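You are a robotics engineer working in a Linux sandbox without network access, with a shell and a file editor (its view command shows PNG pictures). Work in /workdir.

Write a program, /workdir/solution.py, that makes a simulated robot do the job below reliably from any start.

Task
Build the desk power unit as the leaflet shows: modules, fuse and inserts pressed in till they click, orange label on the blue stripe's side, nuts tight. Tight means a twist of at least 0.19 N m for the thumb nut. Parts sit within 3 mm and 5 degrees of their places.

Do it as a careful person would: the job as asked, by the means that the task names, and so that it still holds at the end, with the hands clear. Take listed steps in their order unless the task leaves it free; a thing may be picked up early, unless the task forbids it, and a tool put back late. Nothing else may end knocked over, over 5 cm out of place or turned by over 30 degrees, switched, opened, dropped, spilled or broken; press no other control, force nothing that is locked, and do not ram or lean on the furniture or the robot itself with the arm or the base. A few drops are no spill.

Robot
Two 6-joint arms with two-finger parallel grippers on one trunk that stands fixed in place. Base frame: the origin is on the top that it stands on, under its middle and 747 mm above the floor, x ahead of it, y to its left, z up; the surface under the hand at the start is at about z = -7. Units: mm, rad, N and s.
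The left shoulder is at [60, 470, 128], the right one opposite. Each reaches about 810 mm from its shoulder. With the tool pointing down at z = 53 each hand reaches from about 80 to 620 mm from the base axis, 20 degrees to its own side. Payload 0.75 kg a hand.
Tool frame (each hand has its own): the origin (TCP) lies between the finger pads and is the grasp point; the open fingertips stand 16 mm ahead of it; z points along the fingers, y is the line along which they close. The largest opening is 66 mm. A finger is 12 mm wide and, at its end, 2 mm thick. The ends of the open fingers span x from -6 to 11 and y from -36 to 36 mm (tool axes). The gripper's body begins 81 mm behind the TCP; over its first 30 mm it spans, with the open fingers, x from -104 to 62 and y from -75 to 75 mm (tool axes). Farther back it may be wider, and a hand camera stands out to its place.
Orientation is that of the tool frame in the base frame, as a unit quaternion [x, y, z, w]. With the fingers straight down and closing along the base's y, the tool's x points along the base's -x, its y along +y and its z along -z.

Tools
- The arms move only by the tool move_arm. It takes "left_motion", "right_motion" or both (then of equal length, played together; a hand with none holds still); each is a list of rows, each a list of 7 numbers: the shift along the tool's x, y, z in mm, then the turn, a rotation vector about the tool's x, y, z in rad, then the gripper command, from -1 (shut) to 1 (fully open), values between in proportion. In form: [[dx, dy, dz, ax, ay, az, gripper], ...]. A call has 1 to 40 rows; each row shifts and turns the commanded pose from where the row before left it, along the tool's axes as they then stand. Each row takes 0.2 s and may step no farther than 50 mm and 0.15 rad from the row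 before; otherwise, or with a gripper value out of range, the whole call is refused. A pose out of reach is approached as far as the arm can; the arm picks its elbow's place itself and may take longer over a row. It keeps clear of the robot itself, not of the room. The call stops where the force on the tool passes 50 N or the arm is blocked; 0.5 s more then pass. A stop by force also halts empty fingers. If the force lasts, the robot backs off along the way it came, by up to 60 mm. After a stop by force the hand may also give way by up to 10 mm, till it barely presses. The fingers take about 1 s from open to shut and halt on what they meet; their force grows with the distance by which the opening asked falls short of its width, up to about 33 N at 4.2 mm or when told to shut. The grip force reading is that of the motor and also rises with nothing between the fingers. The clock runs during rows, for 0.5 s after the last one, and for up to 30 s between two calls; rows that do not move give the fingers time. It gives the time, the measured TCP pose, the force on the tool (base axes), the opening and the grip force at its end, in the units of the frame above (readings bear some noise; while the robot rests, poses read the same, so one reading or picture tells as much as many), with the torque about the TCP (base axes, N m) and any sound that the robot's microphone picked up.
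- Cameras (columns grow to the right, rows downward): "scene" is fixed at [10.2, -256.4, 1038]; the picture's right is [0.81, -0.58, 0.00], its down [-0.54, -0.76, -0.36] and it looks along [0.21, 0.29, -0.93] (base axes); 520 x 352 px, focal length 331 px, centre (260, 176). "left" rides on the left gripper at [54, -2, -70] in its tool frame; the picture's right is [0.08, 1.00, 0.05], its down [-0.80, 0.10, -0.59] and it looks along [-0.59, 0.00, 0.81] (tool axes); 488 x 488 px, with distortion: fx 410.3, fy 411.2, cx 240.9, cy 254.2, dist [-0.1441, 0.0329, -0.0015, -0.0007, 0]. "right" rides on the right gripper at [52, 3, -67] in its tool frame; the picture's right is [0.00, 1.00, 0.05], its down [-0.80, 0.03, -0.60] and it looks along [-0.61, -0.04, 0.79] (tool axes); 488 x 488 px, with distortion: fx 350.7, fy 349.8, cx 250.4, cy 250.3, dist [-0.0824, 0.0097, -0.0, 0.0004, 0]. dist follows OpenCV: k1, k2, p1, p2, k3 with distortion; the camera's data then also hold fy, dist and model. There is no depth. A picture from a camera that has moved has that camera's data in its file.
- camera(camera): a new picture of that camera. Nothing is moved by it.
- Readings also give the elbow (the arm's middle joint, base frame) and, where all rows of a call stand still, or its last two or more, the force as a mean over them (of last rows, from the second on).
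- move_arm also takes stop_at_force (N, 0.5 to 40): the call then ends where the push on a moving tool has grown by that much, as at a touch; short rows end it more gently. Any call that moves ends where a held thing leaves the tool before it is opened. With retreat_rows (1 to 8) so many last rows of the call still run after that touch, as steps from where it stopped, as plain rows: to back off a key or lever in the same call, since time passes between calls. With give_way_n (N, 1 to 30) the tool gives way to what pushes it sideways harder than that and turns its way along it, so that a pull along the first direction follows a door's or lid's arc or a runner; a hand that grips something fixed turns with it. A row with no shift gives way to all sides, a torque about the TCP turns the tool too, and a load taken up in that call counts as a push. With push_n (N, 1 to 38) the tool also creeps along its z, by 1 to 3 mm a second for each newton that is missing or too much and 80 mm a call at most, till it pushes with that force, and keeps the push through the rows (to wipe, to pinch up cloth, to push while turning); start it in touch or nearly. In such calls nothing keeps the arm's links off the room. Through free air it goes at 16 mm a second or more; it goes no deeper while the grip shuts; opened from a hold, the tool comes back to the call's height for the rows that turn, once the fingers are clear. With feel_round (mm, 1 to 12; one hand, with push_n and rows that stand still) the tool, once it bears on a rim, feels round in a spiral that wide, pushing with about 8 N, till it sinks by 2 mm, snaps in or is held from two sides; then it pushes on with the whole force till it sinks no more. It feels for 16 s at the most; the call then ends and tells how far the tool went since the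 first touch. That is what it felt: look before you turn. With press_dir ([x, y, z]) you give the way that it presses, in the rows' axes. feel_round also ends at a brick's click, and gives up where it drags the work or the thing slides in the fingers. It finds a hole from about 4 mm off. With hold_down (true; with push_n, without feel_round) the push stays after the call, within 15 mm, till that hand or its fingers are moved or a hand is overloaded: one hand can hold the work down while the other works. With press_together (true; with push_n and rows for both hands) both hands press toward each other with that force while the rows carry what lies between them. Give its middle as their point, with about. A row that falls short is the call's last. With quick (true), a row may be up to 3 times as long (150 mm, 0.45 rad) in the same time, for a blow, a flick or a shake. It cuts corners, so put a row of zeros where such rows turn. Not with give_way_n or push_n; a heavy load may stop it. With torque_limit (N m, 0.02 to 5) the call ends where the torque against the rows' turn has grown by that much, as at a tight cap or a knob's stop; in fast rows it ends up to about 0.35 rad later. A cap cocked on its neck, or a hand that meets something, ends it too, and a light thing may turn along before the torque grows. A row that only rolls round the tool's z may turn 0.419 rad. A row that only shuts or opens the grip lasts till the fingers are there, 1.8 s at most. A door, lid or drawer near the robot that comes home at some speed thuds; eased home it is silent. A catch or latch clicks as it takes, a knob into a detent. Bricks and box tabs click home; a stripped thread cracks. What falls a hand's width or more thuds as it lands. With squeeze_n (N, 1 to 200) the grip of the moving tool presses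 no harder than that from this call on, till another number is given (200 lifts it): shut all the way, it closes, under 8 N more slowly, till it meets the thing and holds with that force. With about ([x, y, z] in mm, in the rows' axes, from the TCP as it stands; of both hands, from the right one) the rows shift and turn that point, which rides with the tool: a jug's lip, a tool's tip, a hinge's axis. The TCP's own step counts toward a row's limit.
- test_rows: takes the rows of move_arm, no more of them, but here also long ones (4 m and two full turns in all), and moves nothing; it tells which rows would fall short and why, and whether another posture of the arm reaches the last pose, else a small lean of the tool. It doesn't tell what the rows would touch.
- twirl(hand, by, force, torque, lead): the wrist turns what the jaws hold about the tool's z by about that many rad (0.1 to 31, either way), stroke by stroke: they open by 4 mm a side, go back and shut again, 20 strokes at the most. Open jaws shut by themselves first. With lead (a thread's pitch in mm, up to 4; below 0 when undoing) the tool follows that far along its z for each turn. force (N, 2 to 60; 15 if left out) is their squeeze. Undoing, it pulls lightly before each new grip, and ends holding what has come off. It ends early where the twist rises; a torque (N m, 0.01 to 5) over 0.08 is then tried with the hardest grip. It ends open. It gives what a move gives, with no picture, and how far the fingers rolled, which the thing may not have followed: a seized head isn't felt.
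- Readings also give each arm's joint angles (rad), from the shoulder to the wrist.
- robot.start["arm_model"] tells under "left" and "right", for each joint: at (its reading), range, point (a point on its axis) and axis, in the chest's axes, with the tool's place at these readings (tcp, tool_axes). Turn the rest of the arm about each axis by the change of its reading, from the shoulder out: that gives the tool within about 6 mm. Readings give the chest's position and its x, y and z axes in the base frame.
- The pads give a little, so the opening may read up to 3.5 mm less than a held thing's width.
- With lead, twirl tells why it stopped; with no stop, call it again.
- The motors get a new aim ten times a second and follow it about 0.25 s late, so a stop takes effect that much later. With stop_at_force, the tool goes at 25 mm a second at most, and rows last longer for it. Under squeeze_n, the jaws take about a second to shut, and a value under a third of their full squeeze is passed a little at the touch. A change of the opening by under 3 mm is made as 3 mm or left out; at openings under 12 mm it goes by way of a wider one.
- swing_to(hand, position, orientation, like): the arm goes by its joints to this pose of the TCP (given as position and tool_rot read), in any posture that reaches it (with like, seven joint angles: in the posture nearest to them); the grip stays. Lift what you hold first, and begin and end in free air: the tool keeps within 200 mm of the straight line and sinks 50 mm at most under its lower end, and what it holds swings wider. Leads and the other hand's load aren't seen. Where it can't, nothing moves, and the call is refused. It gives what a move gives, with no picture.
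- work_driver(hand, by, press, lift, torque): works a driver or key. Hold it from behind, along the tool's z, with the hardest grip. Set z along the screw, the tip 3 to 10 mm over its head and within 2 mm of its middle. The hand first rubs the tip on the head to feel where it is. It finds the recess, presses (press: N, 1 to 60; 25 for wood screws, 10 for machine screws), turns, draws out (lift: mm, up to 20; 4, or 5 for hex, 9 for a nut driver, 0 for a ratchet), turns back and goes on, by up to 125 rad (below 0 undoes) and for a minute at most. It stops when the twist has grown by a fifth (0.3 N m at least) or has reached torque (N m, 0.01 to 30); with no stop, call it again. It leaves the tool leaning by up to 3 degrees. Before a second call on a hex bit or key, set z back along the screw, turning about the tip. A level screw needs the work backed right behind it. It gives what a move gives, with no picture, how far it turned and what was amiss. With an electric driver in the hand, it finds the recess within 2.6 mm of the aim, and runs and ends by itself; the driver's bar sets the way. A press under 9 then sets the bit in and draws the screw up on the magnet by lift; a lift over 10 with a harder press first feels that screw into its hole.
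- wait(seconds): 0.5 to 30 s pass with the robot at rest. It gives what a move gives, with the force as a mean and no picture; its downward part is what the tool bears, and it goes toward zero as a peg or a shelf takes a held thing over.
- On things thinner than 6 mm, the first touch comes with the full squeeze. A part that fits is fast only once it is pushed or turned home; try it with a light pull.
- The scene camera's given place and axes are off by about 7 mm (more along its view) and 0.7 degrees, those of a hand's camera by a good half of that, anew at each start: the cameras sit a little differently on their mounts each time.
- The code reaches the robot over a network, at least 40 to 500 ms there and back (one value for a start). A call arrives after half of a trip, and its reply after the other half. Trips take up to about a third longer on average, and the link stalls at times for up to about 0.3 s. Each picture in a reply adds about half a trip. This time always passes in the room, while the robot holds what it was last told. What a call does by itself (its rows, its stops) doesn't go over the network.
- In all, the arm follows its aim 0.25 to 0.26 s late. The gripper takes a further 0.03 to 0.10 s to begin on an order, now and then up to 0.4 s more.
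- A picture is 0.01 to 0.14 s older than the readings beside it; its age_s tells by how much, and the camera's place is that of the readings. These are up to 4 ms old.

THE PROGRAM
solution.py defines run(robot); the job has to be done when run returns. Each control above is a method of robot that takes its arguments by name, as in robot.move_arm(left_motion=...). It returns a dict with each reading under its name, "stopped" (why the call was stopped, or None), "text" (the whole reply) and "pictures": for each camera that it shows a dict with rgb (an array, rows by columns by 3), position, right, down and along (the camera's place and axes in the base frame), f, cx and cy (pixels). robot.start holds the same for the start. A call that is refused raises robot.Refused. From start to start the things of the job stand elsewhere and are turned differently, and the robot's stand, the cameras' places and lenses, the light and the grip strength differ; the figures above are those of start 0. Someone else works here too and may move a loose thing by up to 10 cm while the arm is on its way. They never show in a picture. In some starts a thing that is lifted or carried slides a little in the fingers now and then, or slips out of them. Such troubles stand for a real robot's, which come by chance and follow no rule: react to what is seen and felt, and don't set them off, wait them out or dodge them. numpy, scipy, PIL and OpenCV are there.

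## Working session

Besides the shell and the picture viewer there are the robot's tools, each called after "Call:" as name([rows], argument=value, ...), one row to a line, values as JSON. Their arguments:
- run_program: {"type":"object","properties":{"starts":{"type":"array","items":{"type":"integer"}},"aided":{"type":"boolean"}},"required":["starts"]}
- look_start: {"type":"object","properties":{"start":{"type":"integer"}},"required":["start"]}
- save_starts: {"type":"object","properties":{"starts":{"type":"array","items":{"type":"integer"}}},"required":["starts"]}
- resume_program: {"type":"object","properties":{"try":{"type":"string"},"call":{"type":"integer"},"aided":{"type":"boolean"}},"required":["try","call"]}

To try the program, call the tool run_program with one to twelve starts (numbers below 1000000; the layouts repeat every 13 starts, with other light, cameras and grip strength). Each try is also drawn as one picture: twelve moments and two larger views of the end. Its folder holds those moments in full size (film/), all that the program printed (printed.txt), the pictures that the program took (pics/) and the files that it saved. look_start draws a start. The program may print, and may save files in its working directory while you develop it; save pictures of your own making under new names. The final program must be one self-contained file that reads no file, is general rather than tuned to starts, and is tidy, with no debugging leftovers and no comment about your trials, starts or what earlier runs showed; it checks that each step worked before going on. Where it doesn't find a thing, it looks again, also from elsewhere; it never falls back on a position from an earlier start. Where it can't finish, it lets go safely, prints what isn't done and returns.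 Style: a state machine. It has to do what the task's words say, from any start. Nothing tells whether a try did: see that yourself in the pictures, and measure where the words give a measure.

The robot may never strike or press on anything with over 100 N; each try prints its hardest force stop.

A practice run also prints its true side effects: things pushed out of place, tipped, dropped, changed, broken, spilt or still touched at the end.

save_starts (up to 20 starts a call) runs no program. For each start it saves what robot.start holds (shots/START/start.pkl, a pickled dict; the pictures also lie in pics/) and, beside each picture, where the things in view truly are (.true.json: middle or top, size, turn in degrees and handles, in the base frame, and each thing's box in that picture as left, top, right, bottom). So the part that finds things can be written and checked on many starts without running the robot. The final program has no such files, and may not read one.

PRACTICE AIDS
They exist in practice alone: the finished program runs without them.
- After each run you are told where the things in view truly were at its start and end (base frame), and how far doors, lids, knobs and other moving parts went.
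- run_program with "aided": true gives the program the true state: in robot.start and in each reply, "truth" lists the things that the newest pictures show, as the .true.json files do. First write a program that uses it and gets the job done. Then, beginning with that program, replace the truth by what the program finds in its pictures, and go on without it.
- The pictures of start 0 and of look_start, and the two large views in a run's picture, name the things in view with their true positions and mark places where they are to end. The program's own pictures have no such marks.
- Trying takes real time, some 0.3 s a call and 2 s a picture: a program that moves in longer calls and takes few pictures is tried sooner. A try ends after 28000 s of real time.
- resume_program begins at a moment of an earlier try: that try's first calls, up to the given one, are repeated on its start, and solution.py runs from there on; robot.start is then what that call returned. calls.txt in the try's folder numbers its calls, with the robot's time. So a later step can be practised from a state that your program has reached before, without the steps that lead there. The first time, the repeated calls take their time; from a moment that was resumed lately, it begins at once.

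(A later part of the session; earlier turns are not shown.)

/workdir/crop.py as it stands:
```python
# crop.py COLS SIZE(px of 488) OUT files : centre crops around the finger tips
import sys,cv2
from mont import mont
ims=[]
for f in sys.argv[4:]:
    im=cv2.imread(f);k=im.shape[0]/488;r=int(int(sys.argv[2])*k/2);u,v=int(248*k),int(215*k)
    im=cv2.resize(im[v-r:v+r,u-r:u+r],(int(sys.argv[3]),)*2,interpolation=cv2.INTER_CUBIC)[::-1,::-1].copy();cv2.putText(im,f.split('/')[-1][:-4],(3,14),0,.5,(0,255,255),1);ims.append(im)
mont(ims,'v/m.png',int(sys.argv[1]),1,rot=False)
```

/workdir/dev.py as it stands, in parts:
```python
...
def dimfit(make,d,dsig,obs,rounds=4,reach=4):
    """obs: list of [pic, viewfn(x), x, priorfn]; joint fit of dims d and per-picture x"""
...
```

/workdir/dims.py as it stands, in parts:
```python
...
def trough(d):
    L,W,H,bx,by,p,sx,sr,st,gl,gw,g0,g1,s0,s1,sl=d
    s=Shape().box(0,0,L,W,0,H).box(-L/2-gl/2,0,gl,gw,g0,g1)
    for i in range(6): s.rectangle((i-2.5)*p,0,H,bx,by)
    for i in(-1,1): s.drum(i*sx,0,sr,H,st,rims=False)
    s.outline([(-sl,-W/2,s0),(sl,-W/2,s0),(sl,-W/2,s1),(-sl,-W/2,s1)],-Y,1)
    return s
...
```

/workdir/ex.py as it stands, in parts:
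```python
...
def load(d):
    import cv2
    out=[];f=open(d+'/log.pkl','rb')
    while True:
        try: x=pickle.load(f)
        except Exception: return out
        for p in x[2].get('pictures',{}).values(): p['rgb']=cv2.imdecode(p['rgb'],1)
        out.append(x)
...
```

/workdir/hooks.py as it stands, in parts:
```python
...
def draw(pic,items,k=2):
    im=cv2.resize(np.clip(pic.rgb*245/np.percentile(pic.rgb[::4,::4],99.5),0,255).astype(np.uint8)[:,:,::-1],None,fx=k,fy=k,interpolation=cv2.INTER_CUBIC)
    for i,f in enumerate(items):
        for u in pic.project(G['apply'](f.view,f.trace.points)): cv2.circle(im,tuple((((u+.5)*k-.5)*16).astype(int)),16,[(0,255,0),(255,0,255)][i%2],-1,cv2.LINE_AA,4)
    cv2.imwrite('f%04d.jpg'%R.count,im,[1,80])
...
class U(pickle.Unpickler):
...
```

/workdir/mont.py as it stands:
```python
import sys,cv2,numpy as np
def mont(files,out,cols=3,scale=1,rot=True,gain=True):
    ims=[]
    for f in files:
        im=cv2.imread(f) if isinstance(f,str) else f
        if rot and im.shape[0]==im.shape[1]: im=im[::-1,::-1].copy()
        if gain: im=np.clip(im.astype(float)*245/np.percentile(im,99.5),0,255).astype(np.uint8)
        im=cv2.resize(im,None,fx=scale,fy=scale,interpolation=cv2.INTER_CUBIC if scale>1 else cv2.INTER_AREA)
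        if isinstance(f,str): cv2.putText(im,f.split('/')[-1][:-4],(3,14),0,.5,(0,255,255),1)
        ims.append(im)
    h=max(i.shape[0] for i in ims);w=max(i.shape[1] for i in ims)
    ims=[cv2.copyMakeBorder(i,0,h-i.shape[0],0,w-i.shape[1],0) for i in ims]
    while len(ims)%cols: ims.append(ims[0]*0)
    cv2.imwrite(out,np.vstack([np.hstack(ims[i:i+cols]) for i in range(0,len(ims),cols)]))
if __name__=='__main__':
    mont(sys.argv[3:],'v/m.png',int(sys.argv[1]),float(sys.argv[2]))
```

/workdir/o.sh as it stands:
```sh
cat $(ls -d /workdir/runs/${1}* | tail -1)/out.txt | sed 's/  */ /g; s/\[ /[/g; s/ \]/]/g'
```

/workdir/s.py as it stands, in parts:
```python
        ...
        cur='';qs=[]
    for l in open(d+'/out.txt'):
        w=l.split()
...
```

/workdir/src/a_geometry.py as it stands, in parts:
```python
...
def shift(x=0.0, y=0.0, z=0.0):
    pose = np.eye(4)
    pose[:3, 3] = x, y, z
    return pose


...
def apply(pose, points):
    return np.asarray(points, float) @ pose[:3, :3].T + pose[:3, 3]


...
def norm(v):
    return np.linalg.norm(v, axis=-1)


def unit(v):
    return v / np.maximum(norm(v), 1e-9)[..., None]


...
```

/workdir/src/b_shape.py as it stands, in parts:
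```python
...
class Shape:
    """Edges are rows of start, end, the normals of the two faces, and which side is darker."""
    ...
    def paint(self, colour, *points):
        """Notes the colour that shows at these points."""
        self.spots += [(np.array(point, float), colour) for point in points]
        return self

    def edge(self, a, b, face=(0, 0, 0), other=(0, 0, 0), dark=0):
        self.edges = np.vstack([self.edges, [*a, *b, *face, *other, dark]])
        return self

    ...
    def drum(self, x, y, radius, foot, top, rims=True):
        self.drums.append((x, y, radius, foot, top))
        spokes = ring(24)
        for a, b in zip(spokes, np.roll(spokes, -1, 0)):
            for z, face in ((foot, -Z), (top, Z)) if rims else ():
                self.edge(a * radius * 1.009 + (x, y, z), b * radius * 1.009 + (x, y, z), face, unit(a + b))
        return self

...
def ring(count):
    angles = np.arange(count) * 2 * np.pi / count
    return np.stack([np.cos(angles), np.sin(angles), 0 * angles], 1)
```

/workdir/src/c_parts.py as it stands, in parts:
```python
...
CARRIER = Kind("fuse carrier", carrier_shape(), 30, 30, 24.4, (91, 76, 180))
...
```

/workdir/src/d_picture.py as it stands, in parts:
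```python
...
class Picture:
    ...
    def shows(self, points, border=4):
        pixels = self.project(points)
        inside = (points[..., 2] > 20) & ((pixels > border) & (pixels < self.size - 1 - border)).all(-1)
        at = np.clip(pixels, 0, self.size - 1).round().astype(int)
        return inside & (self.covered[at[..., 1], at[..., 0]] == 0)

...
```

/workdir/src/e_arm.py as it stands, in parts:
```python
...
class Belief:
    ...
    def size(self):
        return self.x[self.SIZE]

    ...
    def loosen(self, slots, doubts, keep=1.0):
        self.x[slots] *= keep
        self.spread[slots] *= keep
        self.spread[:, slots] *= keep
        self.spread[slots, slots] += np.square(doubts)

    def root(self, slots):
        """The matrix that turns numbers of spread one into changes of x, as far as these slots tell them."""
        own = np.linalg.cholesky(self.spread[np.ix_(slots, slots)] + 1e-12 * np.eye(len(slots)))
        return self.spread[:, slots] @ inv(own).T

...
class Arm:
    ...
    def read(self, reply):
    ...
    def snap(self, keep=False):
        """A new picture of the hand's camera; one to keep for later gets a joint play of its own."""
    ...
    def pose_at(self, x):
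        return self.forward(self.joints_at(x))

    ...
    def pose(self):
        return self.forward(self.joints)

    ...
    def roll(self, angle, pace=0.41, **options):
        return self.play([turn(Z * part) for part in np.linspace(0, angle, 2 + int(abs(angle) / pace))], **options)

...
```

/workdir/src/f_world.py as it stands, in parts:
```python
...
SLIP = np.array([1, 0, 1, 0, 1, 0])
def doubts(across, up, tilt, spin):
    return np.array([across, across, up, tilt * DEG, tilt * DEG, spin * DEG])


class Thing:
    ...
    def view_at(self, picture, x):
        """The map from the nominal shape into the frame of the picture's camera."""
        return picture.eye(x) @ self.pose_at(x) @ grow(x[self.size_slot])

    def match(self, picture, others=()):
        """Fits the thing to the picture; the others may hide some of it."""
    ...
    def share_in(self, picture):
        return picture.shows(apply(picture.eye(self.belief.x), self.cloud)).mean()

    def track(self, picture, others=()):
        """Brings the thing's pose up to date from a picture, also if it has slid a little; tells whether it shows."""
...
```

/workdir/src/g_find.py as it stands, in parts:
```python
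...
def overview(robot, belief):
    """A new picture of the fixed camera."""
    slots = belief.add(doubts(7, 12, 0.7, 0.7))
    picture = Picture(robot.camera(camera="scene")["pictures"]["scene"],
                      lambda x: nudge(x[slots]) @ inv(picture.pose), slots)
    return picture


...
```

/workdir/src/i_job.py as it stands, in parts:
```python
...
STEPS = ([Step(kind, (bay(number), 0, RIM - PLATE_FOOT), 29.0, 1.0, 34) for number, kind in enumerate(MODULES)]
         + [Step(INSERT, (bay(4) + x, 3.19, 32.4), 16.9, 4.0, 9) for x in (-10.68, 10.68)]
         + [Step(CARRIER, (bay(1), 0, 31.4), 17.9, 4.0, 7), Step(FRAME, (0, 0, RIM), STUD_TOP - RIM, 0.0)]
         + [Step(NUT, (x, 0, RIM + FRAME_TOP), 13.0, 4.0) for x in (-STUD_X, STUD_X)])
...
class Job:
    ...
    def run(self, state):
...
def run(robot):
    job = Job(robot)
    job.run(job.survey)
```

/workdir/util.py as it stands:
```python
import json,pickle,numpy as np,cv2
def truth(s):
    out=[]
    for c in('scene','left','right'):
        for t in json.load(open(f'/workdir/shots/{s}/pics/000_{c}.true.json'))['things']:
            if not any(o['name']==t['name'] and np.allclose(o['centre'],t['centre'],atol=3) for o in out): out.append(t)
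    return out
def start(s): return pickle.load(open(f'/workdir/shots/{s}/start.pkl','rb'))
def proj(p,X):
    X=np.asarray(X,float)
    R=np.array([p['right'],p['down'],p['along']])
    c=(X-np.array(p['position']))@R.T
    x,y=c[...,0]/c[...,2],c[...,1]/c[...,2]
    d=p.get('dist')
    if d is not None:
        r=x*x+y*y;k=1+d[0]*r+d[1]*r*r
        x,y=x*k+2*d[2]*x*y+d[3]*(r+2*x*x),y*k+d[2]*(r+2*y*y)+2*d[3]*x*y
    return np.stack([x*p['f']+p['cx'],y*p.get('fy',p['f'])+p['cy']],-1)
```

View /workdir/v/m.png

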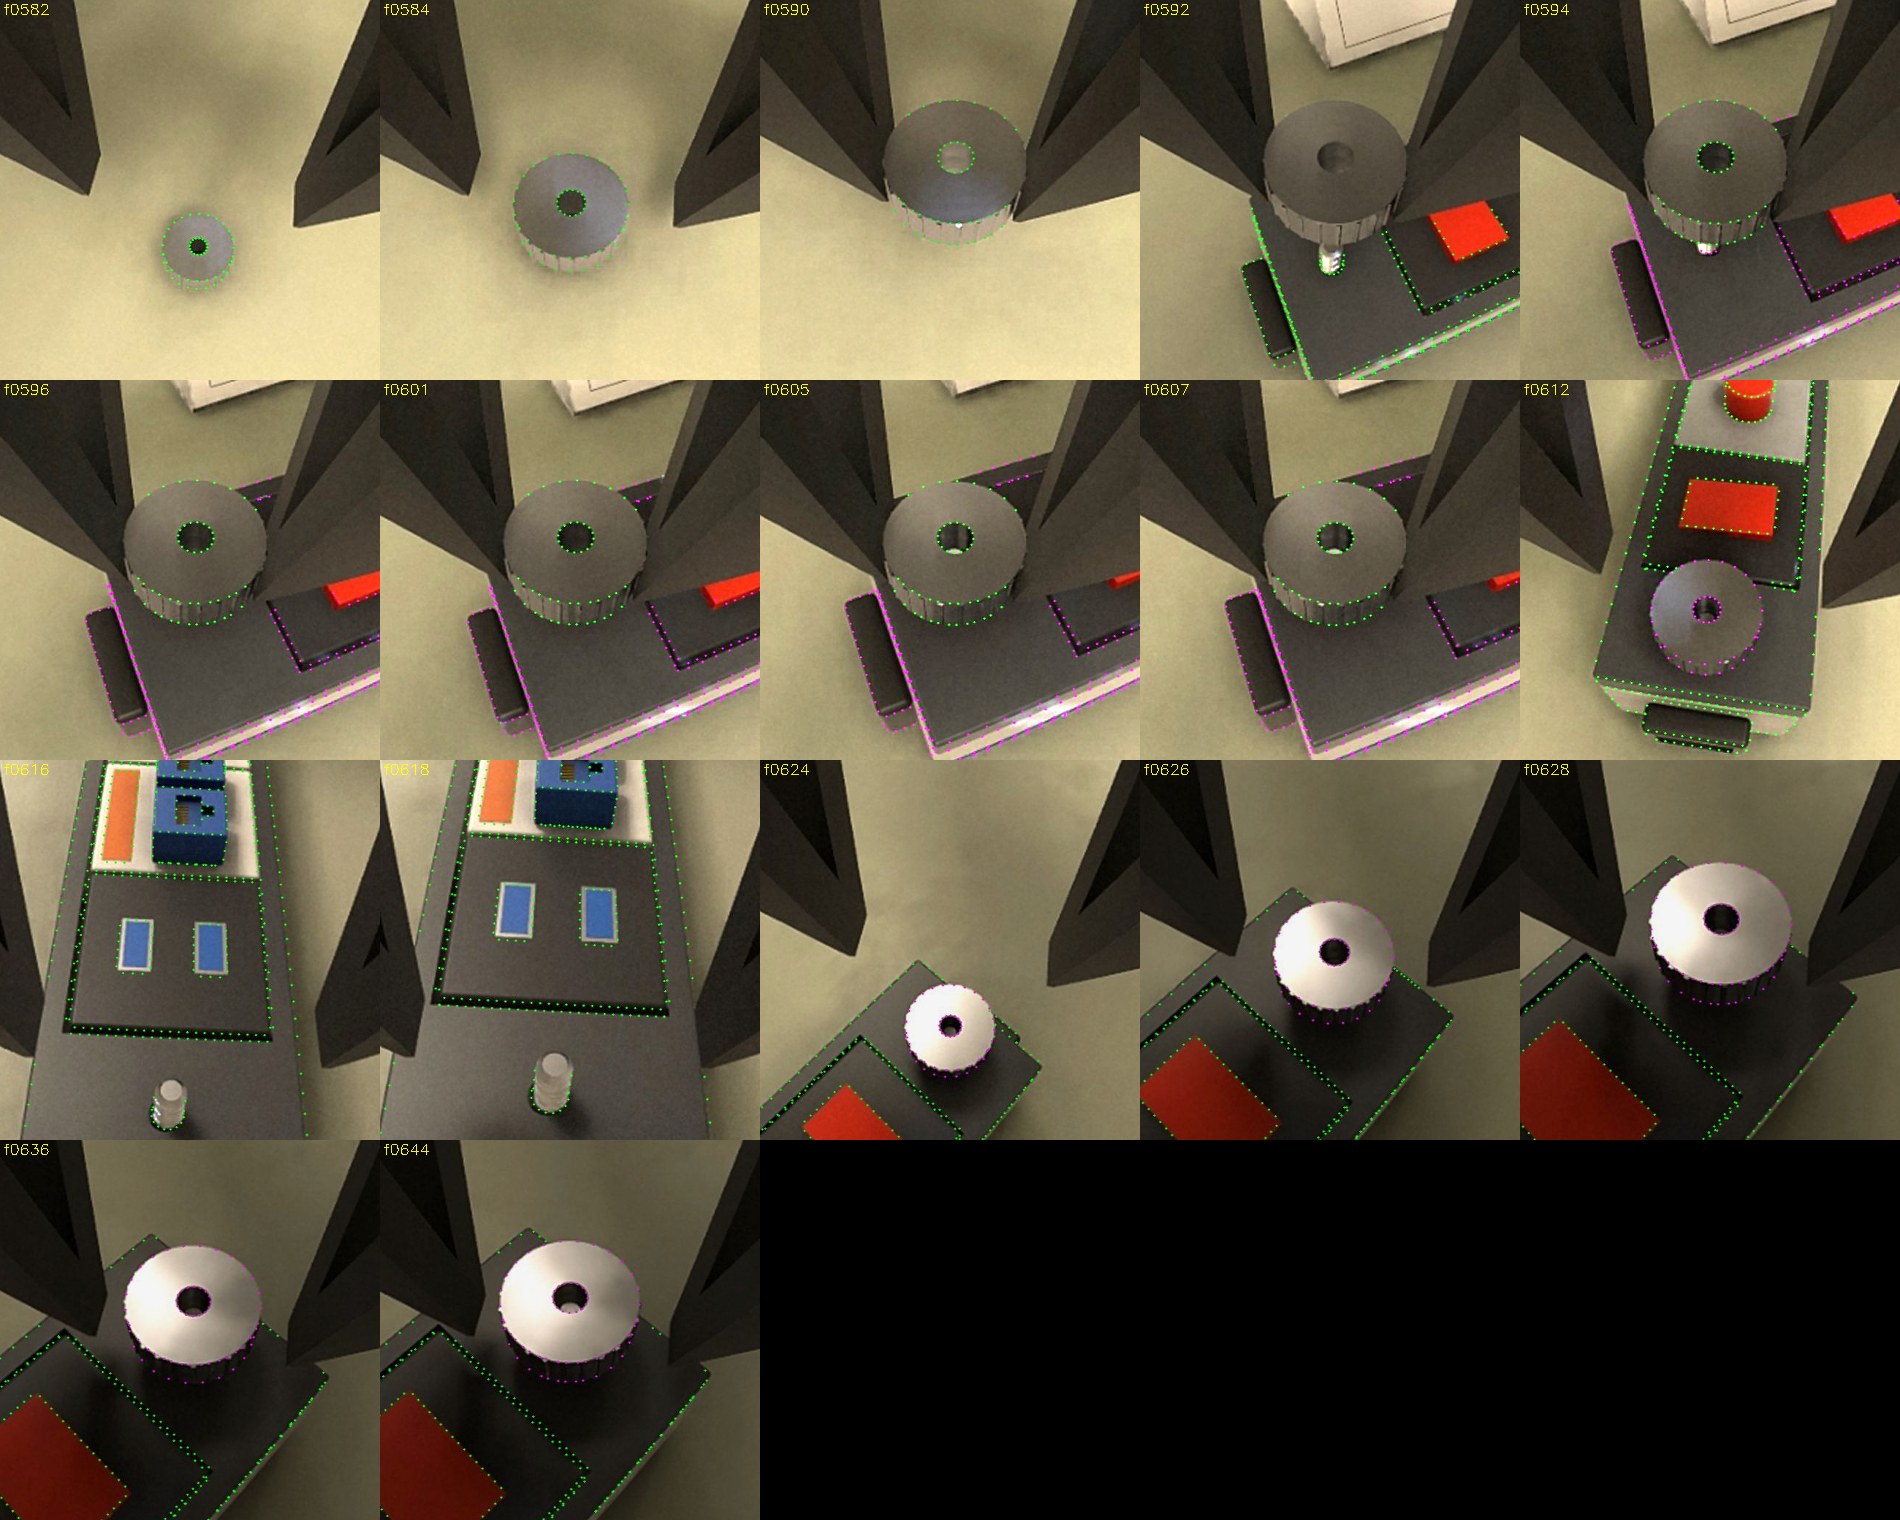

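```bash
cd /workdir && cat > tr.py <<'E'
# tr.py RUN name from to [v]: truth of a thing near the trough + calls
import sys,glob,pickle,numpy as np
f=open(glob.glob('/workdir/runs/%s*'%sys.argv[1])[0]+'/log.pkl','rb');a,b=map(int,sys.argv[3:5]);i=-1
R=lambda v,n=1:' '.join('%g'%round(float(x),n) for x in v)
while i<b:
    try:n,k,r=pickle.load(f)
    except EOFError: break
    if n=='note': continue
    i+=1
    if i<a: continue
    if n=='camera': print(i,'  cam',[(R(t['centre']),t['yaw'],t['tilt']) for t in r.get('truth',[]) if t['name'].startswith(sys.argv[2])])
    elif len(sys.argv)>5:
        h='left' if 'left_motion' in k or k.get('hand')=='left' else 'right';m=np.array(k.get(h+'_motion',[[0]*7]))
        print(i,h[0],len(m),R(m.sum(0)[:3]),'r%.2f g%.1f'%(m[:,5].sum(),m[-1,6]),*[x for x in k if 'motion' not in x],'|',R(r[h+'_position']),'| F',R(r[h+'_contact_force'],0),'T',r[h+'_ft_torque'][2],'gap',r[h+'_finger_gap'],(r['stopped'] or '')[28:70],r.get('heard') or '')
E
python tr.py 025_start38 thumb 600 665 v; python tr.py 025_start28 thumb 760 860
```

```text
600 l 4 0 0.4 0.8 r-0.00 g-1.0 | 339.4 212.2 82.3 | F 5 -5 -3 T 0.02 gap 25.6  
601   cam [('333 211 71', -4.0, 1), ('324 -391 -2', 119.0, 0)]
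602 l 6 0.7 -0 1.8 r0.00 g-1.0 | 338.8 212.7 81 | F 4 -4 -1 T 0.06 gap 25.6  
603 l 13 1.3 -1.6 17.7 r0.00 g-1.0 | 340 213.5 71.3 | F -1 1 2 T 0.04 gap 25.6  
604 l 5 0.7 -2.8 3.3 r0.01 g-1.0 | 339.7 213.3 70.2 | F 1 2 13 T -0.04 gap 25.4  
605   cam [('334 212 58', -2.0, 0), ('324 -391 -2', 119.0, 0)]
606 l 5 0.4 -0.8 2.3 r-0.01 g-1.0 | 339.8 213.3 70.2 | F -2 3 12 T 0.03 gap 25.2  
607   cam [('334 212 58', -1.0, 0), ('324 -391 -2', 119.0, 0)]
608 l 1 0 0 -0 r-0.00 g0.2 squeeze_n | 338.9 211.4 66.9 | F 1 1 4 T -0.01 gap 38.2  
609 l 8 -3.3 4.4 -47.8 r-0.01 g0.2 | 337.3 213.1 102 | F 1 -1 -5 T 0.0 gap 38.2  
610 l 1 -0 -0 -0 r-0.00 g0.4 | 337.1 213.3 102.3 | F 2 -2 -5 T 0.0 gap 45.2  
611 l 11 -1 -2.7 10.1 r1.05 g0.4 | 337.2 210.2 100.9 | F -4 4 -1 T 0.02 gap 45.2  
612   cam [('334 212 58', -1.0, 0), ('324 -391 -2', 119.0, 0)]
613 l 31 0 6.4 -38.9 r-3.73 g0.4 | 336.2 216.5 133.1 | F 2 -2 -4 T -0.04 gap 45.2  
614 r 1 0 0 0 r0.00 g0.3 | 296.6 -408.9 241.8 | F 3 1 -2 T 0.04 gap 43.0  
615 r 16 -223.9 171.8 126.2 r-1.60 g0.3 | 339.8 -111.9 101.9 | F -5 -7 -1 T -0.05 gap 43.0  
616   cam [('334 212 58', -1.0, 0), ('324 -391 -2', 119.0, 0)]
617 r 6 -0.9 1.4 21.4 r-0.00 g0.3 | 339.5 -109.8 83.9 | F 1 0 4 T 0.04 gap 43.0  
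618   cam [('334 212 58', -1.0, 0), ('324 -391 -2', 119.0, 0)]
619 r 11 -0.2 1 22.9 r0.00 g0.3 | 340 -110.9 60.7 | F -1 1 4 T 0.01 gap 43.0  
620 r 9 2.5 2.7 9 r-0.00 g0.3 | 340.2 -110.8 60.7 | F 1 2 17 T -0.1 gap 42.8  
621 l 1 -0 0 0 r-0.00 g0.2 | 336.2 216.5 133.2 | F 2 -2 -3 T 0.03 gap 39.2  
622 l 1 0 0 0 r-0.05 g0.2 | 336.4 217.5 133 | F 1 -2 -5 T -0.05 gap 39.2  
623 l 1 0 0 0 r0.05 g0.2 | 336.1 217.6 134 | F 0 -0 -4 T 0.0 gap 39.2  
624   cam [('334 212 58', -1.0, 0), ('324 -391 -2', 119.0, 0)]
625 l 13 2.9 3.8 54.2 r0.02 g0.2 | 338.3 214.9 89.2 | F 1 -1 4 T 0.0 gap 39.2  
626   cam [('334 212 58', -1.0, 0), ('324 -391 -2', 119.0, 0)]
627 l 6 -0.6 1.4 17.4 r-0.00 g0.2 | 336.6 215.3 71.9 | F -0 0 4 T -0.01 gap 39.2  
628   cam [('334 212 58', -1.0, 0), ('324 -391 -2', 119.0, 0)]
629 l 6 -0 -0.9 0.1 r-0.02 g0.2 | 337 216.6 70 | F -2 3 0 T 0.02 gap 39.2  
630 l 9 1.5 -0.7 -10.4 r0.01 g0.2 | 337.6 215.7 73.8 | F 6 -6 -1 T 0.01 gap 39.2  
631 l 1 0 -0 0 r0.00 g-1.0 squeeze_n | 337.7 215.4 73.6 | F 2 -4 1 T -0.01 gap 26.0  
632 l 20 0 0 0 r5.79 g-1.0 torque_limit | 337.1 215.2 73.4 | F 3 -2 0 T 0.0 gap 26.0  
633 l 1 -0 0 0 r-0.00 g0.2 | 337.1 215.2 73.4 | F 3 -3 -3 T 0.03 gap 39.2  
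634 l 15 0 0 0 r-5.85 g0.2 | 337.6 215.6 73.4 | F 5 -5 -2 T 0.03 gap 39.2  
635 l 1 0 0 0 r0.05 g0.2 | 337.7 215.7 73.5 | F 5 -4 -2 T 0.06 gap 39.2  
636   cam [('333 212 57', 28.0, 0), ('324 -391 -2', 119.0, 0)]
637 l 8 -0.8 0.8 2.5 r0.01 g0.2 | 337.3 216 72.8 | F 5 -6 -1 T 0.04 gap 39.2  
638 l 6 -0.3 0.6 1.7 r-0.00 g0.2 | 336.8 216.4 71.2 | F 4 -4 -1 T 0.0 gap 39.2  
639 l 1 -0 0 -0 r0.00 g-1.0 squeeze_n | 336.6 216.3 70.3 | F 2 -3 0 T 0.05 gap 25.8  
640 l 20 0 0 0 r5.79 g-1.0 torque_limit | 334.5 215.6 69.9 | F 3 -5 1 T 0.03 gap 25.8  
641 l 1 0 0 0 r-0.00 g0.2 | 334.9 216.2 69.8 | F 1 -2 -2 T 0.02 gap 39.8  
642 l 15 0 0 0 r-5.86 g0.2 | 335.6 216.6 70 | F 5 -4 -2 T 0.03 gap 39.8  
643 l 1 0 0 0 r0.05 g0.2 | 335.6 216.7 70 | F 2 -2 -3 T 0.01 gap 39.8  
644   cam [('331 212 57', 54.0, 0), ('324 -391 -2', 119.0, 0)]
645 l 1 -0 0 0 r-0.00 g0.6 squeeze_n | 335.6 216.7 70 | F 1 -0 -2 T 0.0 gap 52.8  
646 l 8 0.1 -2.2 -39.6 r-0.01 g0.6 | 335.3 217.4 107.3 | F 1 -1 -5 T -0.02 gap 52.8  
647 r 1 -0 0 0 r0.00 g0.7 squeeze_n | 336 -109.6 61.1 | F -7 -8 16 T -0.12 gap 55.0  
648 r 8 0.5 -3.1 -49.4 r0.01 g0.7 | 337.1 -114.9 84.2 | F 0 1 -5 T 0.0 gap 55.8  
649 l 20 -126.9 100.6 -123.1 r2.16 g0.6 | 298.8 406 242.9 | F 2 -1 -3 T 0.03 gap 52.8  
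650 r 15 239.8 -137.8 -136.2 r1.60 g0.7 | 296.7 -410 244 | F 1 1 -2 T -0.01 gap 55.8  
651   cam [('331 212 57', 54.0, 0), ('324 -391 -2', 119.0, 0)]
652 l 16 -162.1 -103.6 136.6 r1.60 g0.6 | 339.6 212.1 96.7 | F -4 5 -0 T -0.02 gap 52.8  
653   cam [('331 212 57', 54.0, 0), ('324 -391 -2', 119.0, 0)]
654 l 31 2.7 4.7 -42 r-3.75 g0.6 | 334.1 217.1 129.8 | F 2 -2 -3 T -0.06 gap 52.8  
655 r 1 0 -0 0 r-0.00 g0.3 | 296.3 -410.3 244.1 | F -1 -1 -3 T 0.01 gap 42.8  
656 r 16 -226.8 170.9 130.2 r-1.61 g0.3 | 340.3 -112.2 101.3 | F -6 -7 -1 T -0.03 gap 42.8  
657   cam [('331 212 57', 54.0, 0), ('324 -391 -2', 119.0, 0)]
658 r 6 -2.2 2.5 20.5 r-0.01 g0.3 | 340.7 -109 84.7 | F 1 0 3 T -0.07 gap 42.8  
659   cam [('331 212 57', 54.0, 0), ('324 -391 -2', 119.0, 0)]
660 r 11 -0.4 2.5 23.5 r0.00 g0.3 | 340.2 -109.7 60.9 | F -0 -2 4 T -0.06 gap 42.8  
661 r 9 2 3.6 9 r0.00 g0.3 | 340.1 -109.8 60.8 | F 2 3 17 T -0.02 gap 42.8  
662 l 1 -0 0 0 r0.00 g0.2 | 334.2 217.1 129.9 | F 2 -3 -5 T -0.03 gap 39.8  
663 l 1 0 0 0 r-0.05 g0.2 | 334.2 217 131.9 | F 5 -4 -0 T -0.02 gap 39.8  
664 l 1 0 0 0 r0.05 g0.2 | 333.8 217.4 132 | F 2 -3 -3 T 0.03 gap 39.8  
665   cam [('331 212 57', 54.0, 0), ('324 -391 -2', 119.0, 0)]
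761   cam [('382 147 67', 57.0, 0), ('505 -197 5', 169.0, 0)]
763   cam [('382 147 67', 57.0, 0), ('505 -197 5', 169.0, 0)]
769   cam [('382 147 67', 57.0, 0), ('505 -197 5', 169.0, 0)]
771   cam [('382 147 67', 57.0, 0), ('505 -197 5', 169.0, 0)]
773   cam [('382 147 67', 57.0, 0), ('505 -197 5', 169.0, 0)]
779   cam [('380 148 66', 84.0, 0), ('505 -197 5', 169.0, 0)]
789   cam [('378 148 65', 114.0, 0), ('505 -197 5', 169.0, 0)]
797   cam [('379 148 64', 145.0, 0), ('505 -197 5', 169.0, 0)]
804   cam [('379 148 63', 175.0, 0), ('505 -197 5', 169.0, 0)]
812   cam [('379 148 62', -159.0, 0), ('505 -197 5', 169.0, 0)]
819   cam [('377 148 61', -135.0, 0), ('505 -197 5', 169.0, 0)]
826   cam [('377 148 61', -135.0, 0), ('505 -197 5', 169.0, 0)]
828   cam [('377 148 61', -135.0, 0), ('505 -197 5', 169.0, 0)]
832   cam [('377 148 61', -135.0, 0), ('505 -197 5', 169.0, 0)]
834   cam [('377 148 61', -135.0, 0), ('505 -197 5', 169.0, 0)]
840   cam [('377 148 61', -135.0, 0), ('505 -197 5', 169.0, 0)]
845   cam [('377 148 61', -135.0, 0), ('505 -197 5', 169.0, 0)]
848   cam [('377 148 61', -135.0, 0), ('505 -197 5', 169.0, 0)]
852   cam [('377 148 61', -135.0, 0), ('505 -197 5', 169.0, 0)]
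854   cam [('377 148 61', -135.0, 0), ('505 -197 5', 169.0, 0)]
860   cam [('377 148 61', -135.0, 0), ('505 -197 5', 169.0, 0)]
```

```bash
cd /workdir && sh o.sh 025_start26 | sed -n '/choose fuse car/,/== hunt/p'; python tr.py 025_start26 'fuse c' 452 495; python crop.py 5 220 360 $(ls runs/025_start26/f04[5-9]* | tail -n +2| head -15)
```

```text
== choose fuse carrier call 452 t785 cpu66
== plan fuse carrier call 452 t785 cpu66
 leg right pitch -45 cost 11.9 [442. -120.9 9.8] sq 1 
== inspect fuse carrier call 452 t785 cpu69
 id | fuse carrier | 1.05@436,-108 y117 l76 | 0.90@440,-109 y109 l91 | 0.83@437,-106 y110 l91 
 #455 fuse carr q0.69 c0.77 x1.5 n26 
== plan fuse carrier call 455 t795 cpu70
 leg right pitch -31 cost 7.6 [442.5 -115.8 11.8] sq 1 
== inspect fuse carrier call 455 t795 cpu72
 id | fuse carrier | 1.15@438,-105 y108 l76 | 1.12@436,-108 y117 l76 | 0.90@438,-104 y110 l91 
 #457 fuse carr q0.76 c0.81 x0.8 n27 
== pick fuse carrier call 457 t800 cpu73
 #459 fuse carr q0.79 c0.75 x1.1 n37 
gap 15.2 16.70665420008838 [0.5 -0.5 -0.7 0. -0. -0.]
 #465 fuse carr q0.75 c0.82 x0.9 n20 
== bring fuse carrier call 465 t812 cpu73
 #468 socket tr q0.85 c0.85 x1.0 n281 
== enter fuse carrier call 469 t822 cpu73
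 #470 fuse carr q0.71 c0.66 x0.8 n21 
 #470 socket tr q0.85 c0.73 x0.5 n296 
 #472 fuse carr q0.72 c0.83 x0.7 n21 
 #472 socket tr q0.79 c0.63 x1.2 n337 
 #477 fuse carr q0.73 c0.93 x0.7 n21 
 #477 socket tr q0.74 c0.58 x0.8 n352 
 down h13.0 [-0.5 0.2 12.9 -0.2 1.4 0.3] 
 #484 fuse carr q0.71 c0.84 x0.6 n21 
 #484 socket tr q0.74 c0.62 x0.8 n438 
 in h7.1 [0.1 -0.1 7.1 -0.4 1.3 -0.5] 
 #486 fuse carr q0.73 c0.75 x0.2 n21 
 #486 socket tr q0.69 c0.61 x1.0 n396 
 in h6.9 [0.2 0. 6.9 -0.1 0.1 -0.2] 
== check fuse carrier call 488 t852 cpu75
 #492 socket tr q0.73 c0.85 x0.6 n703 
 #492 fuse carr q0.75 c0.27 x1.1 n41 BAD
 #494 socket tr q0.74 c0.86 x1.1 n633 
 #494 fuse carr q0.76 c0.00 x1.2 n35 BAD
TROUBLE the fuse carrier does not show in its seat
== recover fuse carrier call 494 t863 cpu75
 id | socket trough | 0.97@375,-30 y-91 l0 {0: 69.3, 180: 58.2} | 0.75
 #496 socket tr q0.68 c0.75 x0.9 n225 
== plan fuse carrier call 496 t867 cpu76
== hunt fuse carrier call 496 t867 cpu76
452   cam [('444 -108 1', 110.0, 76)]
455   cam [('444 -108 1', 110.0, 76)]
457   cam [('444 -108 1', 110.0, 76)]
459   cam [('444 -108 1', 110.0, 76)]
465   cam [('441 -105 15', 93.0, 76)]
468   cam [('372 42 96', -65.0, 1)]
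470   cam [('374 43 77', -66.0, 2)]
472   cam [('375 44 67', -66.0, 6)]
477   cam [('374 42 65', -66.0, 7)]
484   cam [('376 43 54', -67.0, 7)]
486   cam [('376 43 54', -66.0, 5)]
492   cam [('376 43 54', -66.0, 5)]
494   cam [('376 43 54', -66.0, 5)]
```

View /workdir/v/m.png

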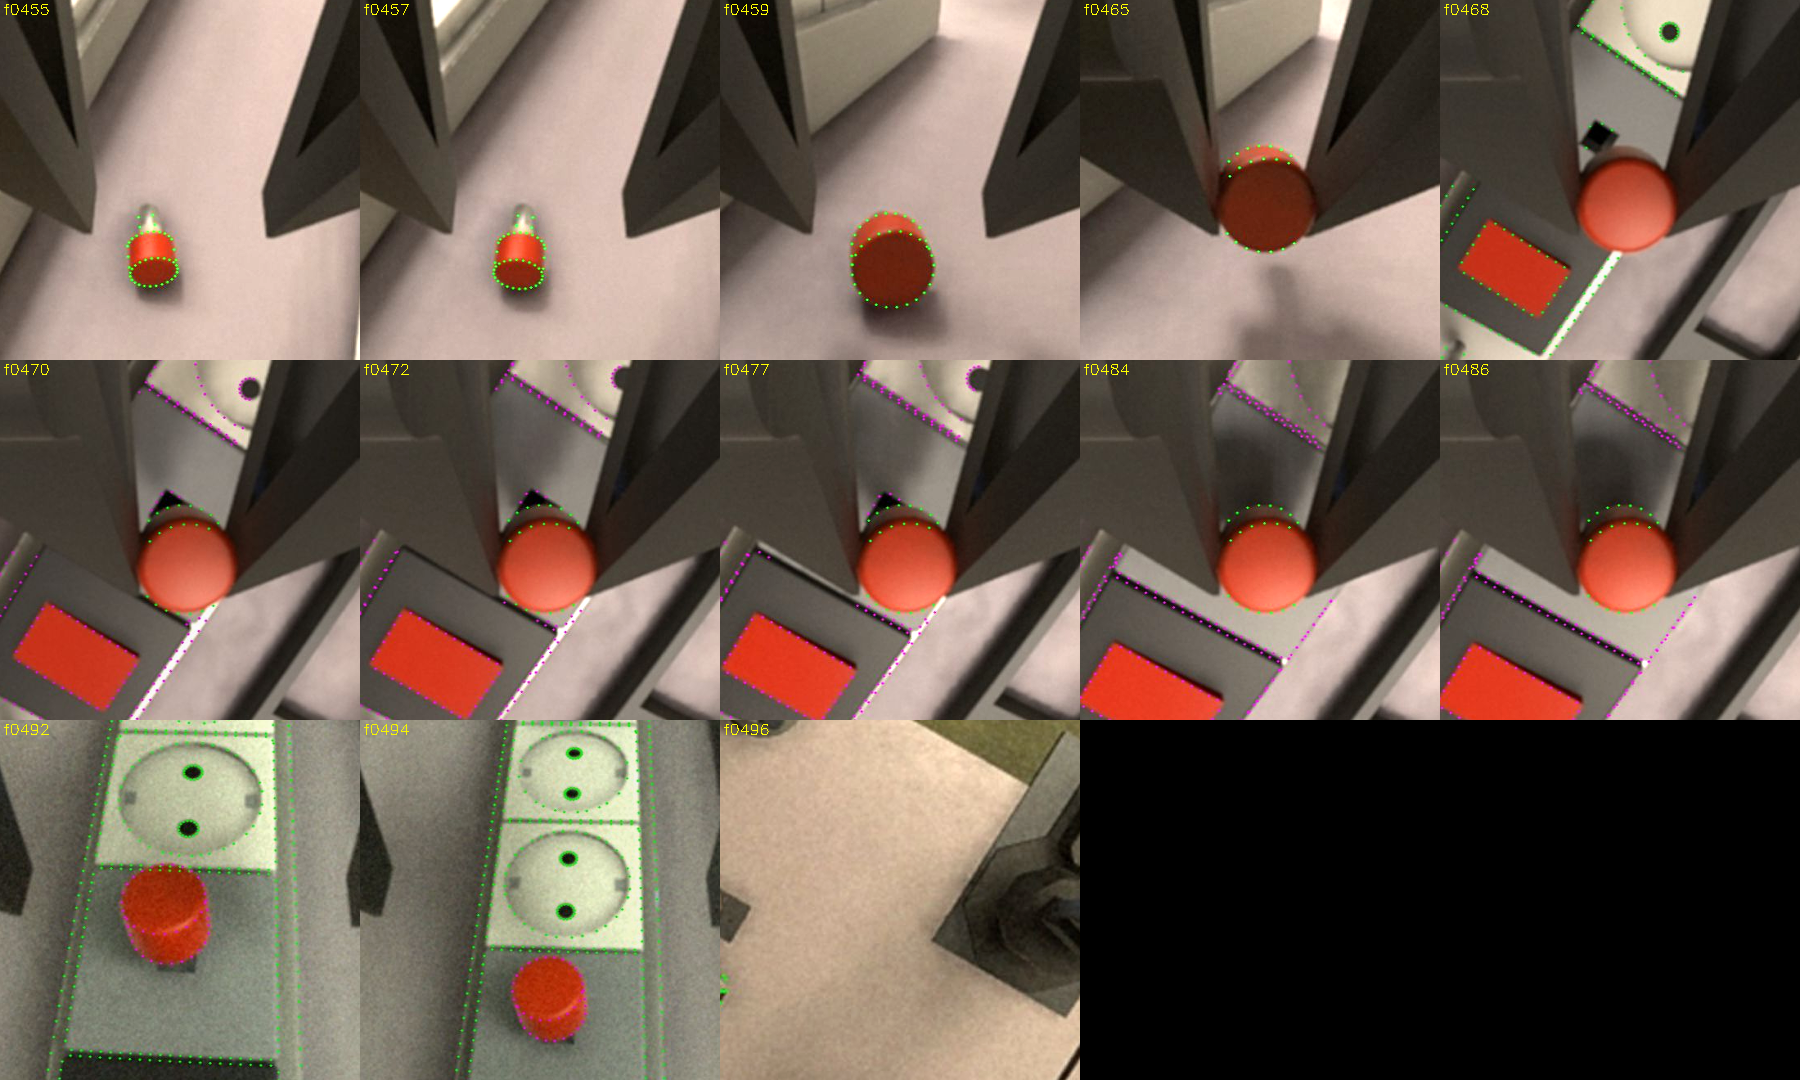

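```bash
cd /workdir && cat >> dev.py <<'E'
import hooks,os,functools
class Tape:
    "Tape(run).at(call) -> job (last checkpoint, tracked up to the call), picture"
    def __init__(s,run):
        s.d=_g.glob('/workdir/runs/%s'%run)[0];s.L=[];f=open(s.d+'/log.pkl','rb')
        while True:
            try: s.L.append(pickle.load(f))
            except Exception: break
        s.states=sorted((int(os.path.basename(p)[5:].split('_')[0]),os.path.getmtime(p),p) for p in _g.glob(s.d+'/state*.pkl'));s.start=s.L[0][2]
        w=open(s.d+'/out.txt').readline().split();s.L=[('x',{},{})]*int(w[w.index('call')+1])+s.L
    def camera(s,camera):
        p=s.now['pictures'][camera];return {'pictures':{camera:{**p,'rgb':cv2.imdecode(p['rgb'],1)}}}
    def cams(s,a,b): return [i for i in range(a,min(b+1,len(s.L))) if s.L[i][0]=='camera']
    def truth(s,call,name): return [t for t in s.L[call][2].get('truth',[]) if t['name']==name]
    def at(s,call,track=True):
        n,_,p=[x for x in s.states if x[0]<call][-1];hooks.G=globals();hooks.R=s;j=hooks.U(open(p,'rb')).load()
        for t in j.bench.things:
            if t is not j.trough: t.shape=t.kind.shape
        for i in range(n+1,call+1):
            nm,k,r=s.L[i];s.now=r
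            for a in j.arms:
                if a.name+'_motion' in k: a.read(r)
                if k.get('camera')==a.name:
                    pic=a.snap()
                    if track and j.trough.share_in(pic)>.05: j.trough.track(pic,j.bench.things)
            if k.get('camera')=='scene': pic=overview(s,j.belief)
        return j,pic
E
python - <<'E'
from dev import *
def make(d): return Shape().drum(0,0,d[0],d[1],d[2])
obs=[];ims=[]
for run,a,b in(('025_start38',531,660),('025_start28',499,560)):
    T=Tape(run)
    for c in T.cams(a,b):
        j,pic=T.at(c)
        if pic.size[0]>500: continue
        v=j.trough.view_at(pic,j.belief.x)@STEPS[8].home
        if pic.shows(apply(v,CARRIER.shape.cloud)).all() and norm(v[:3,3])<260 and not any(a.load for a in j.arms):
            obs.append([pic,lambda x,v=v:v@shift(x[0],x[1],x[2]),np.zeros(3),lambda x:x/(.4,.4,.1)]);ims.append((pic,v));print(run,c,int(norm(v[:3,3])))
d=dimfit(make,[8.2,18.5,30.3],[1,4,4],obs,6,10)
mont([draw(o[0],[(make(d),o[1](o[2]))],4,90) for o in obs],'v/m.png',5)
E
```

```text
025_start38 535 148
025_start38 612 196
025_start38 653 194
025_start28 503 147
025_start28 544 174
dims [ 8.1 18.1 29.6] 
  +- [0.  0.3 0.2] q 0.84
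```

View /workdir/v/m.png

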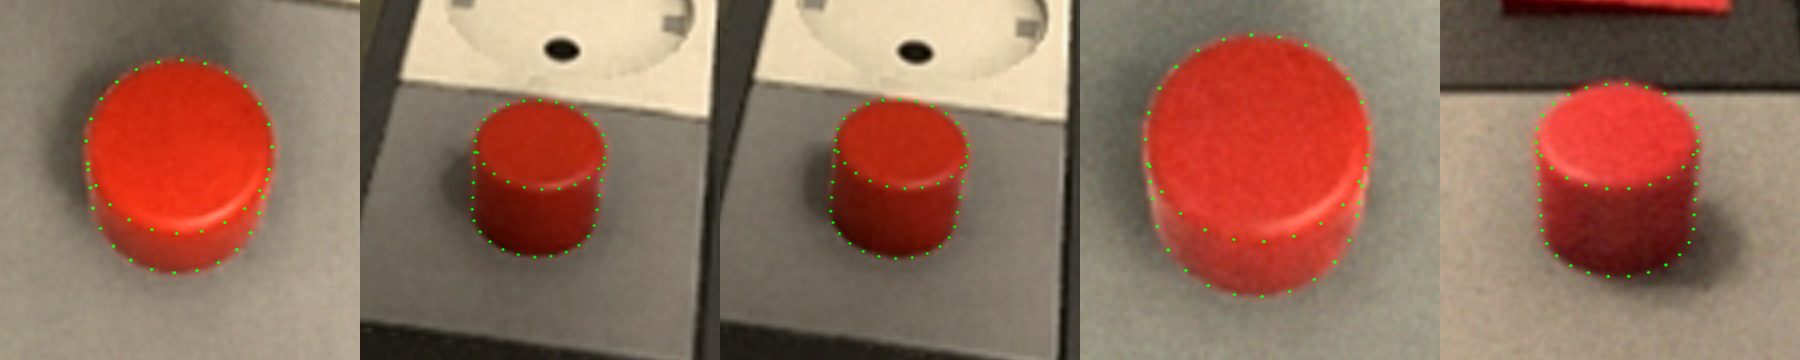

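```bash
cd /workdir && cat > t_held.py <<'E'
from dev import *
def cone(r,foot,top,rt):
    s=Shape().drum(0,0,r,foot,top-1.0,rims=False);sp=ring(24)
    for a,b in zip(sp,np.roll(sp,-1,0)):
        for z,f,q in((foot,-Z,r),(top,Z,rt)): s.edge(a*q*1.009+Z*z,b*q*1.009+Z*z,f,unit(a+b))
    return s.paint('red',(0,0,top))
V=[CARRIER.shape,cone(8.1,18.1,29.6,8.1),cone(8.15,18.1,29.7,7.85)]
ims=[]
for run,a,b in(('025_start26',468,486),('025_start38',505,525),('025_start28',470,490)):
    T=Tape(run)
    for c in T.cams(a,b):
        j,pic=T.at(c);p=j.part
        if p.kind is not CARRIER or not isinstance(p.holder,Arm) or p.holder.gap>18: continue
        t=T.truth(c,'fuse carrier')[0];B=j.belief;B.loosen(p.slots,doubts(4,4,7,7)*(SLIP+.1));o=''
        for sh in V:
            p.shape=sh;f=p.match(pic);x=B.x+f.root@f.x;P=p.pose_at(x)
            o+=' | q%.2f z%.1f tilt%.1f'%(f.quality,apply(P,Z*15*B.size)[2]-B.table+T.truth(c,'socket trough')[0]['centre'][2]-32*B.size,(P[:3,2]@unit(np.cross(p.holder.pose[:3,1],Z)))*57.3)
        ims.append(draw(pic,[(sh,f.view)],3,110))
        print(run[-2:],c,'true z',t['centre'][2],'tilt',t['tilt'],o)
mont(ims[::2],'v/m.png',5)
E
python t_held.py
```

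```text
26 468 true z 96.0 tilt 1  | q0.75 z89.8 tilt-4.6 | q0.75 z93.5 tilt-4.5 | q0.74 z95.0 tilt-2.5
26 470 true z 77.0 tilt 2  | q0.71 z72.4 tilt-4.7 | q0.71 z75.7 tilt-4.8 | q0.71 z77.1 tilt-2.7
26 472 true z 67.0 tilt 6  | q0.73 z61.8 tilt0.3 | q0.70 z65.4 tilt0.6 | q0.73 z67.1 tilt2.2
26 477 true z 65.0 tilt 7  | q0.74 z62.3 tilt7.9 | q0.75 z62.9 tilt2.2 | q0.75 z64.4 tilt3.7
26 484 true z 54.0 tilt 7  | q0.72 z48.8 tilt1.9 | q0.72 z52.3 tilt2.0 | q0.71 z54.2 tilt3.7
26 486 true z 54.0 tilt 5  | q0.73 z48.5 tilt0.2 | q0.73 z52.1 tilt0.3 | q0.74 z53.8 tilt2.3
38 506 true z 88.0 tilt 2  | q0.79 z86.3 tilt-1.1 | q0.78 z89.7 tilt-0.9 | q0.78 z88.5 tilt-5.3
38 508 true z 76.0 tilt 1  | q0.77 z73.3 tilt-0.4 | q0.76 z76.7 tilt-0.4 | q0.76 z75.7 tilt-4.3
38 510 true z 67.0 tilt 1  | q0.74 z62.5 tilt-5.8 | q0.72 z68.0 tilt-0.6 | q0.73 z67.2 tilt-4.2
38 511 true z 67.0 tilt 1  | q0.76 z62.5 tilt-6.2 | q0.77 z65.9 tilt-5.7 | q0.73 z67.3 tilt-4.0
38 514 true z 55.0 tilt 1  | q0.68 z51.9 tilt-0.2 | q0.72 z53.2 tilt-5.4 | q0.73 z54.5 tilt-3.6
38 516 true z 51.0 tilt 0  | q0.76 z46.6 tilt-6.3 | q0.76 z50.0 tilt-6.1 | q0.75 z51.2 tilt-4.2
28 473 true z 75.0 tilt 1  | q0.71 z72.9 tilt1.5 | q0.71 z76.4 tilt1.6 | q0.71 z78.1 tilt3.3
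28 480 true z 55.0 tilt 3  | q0.76 z52.4 tilt1.5 | q0.76 z55.8 tilt1.5 | q0.77 z57.4 tilt3.2
```

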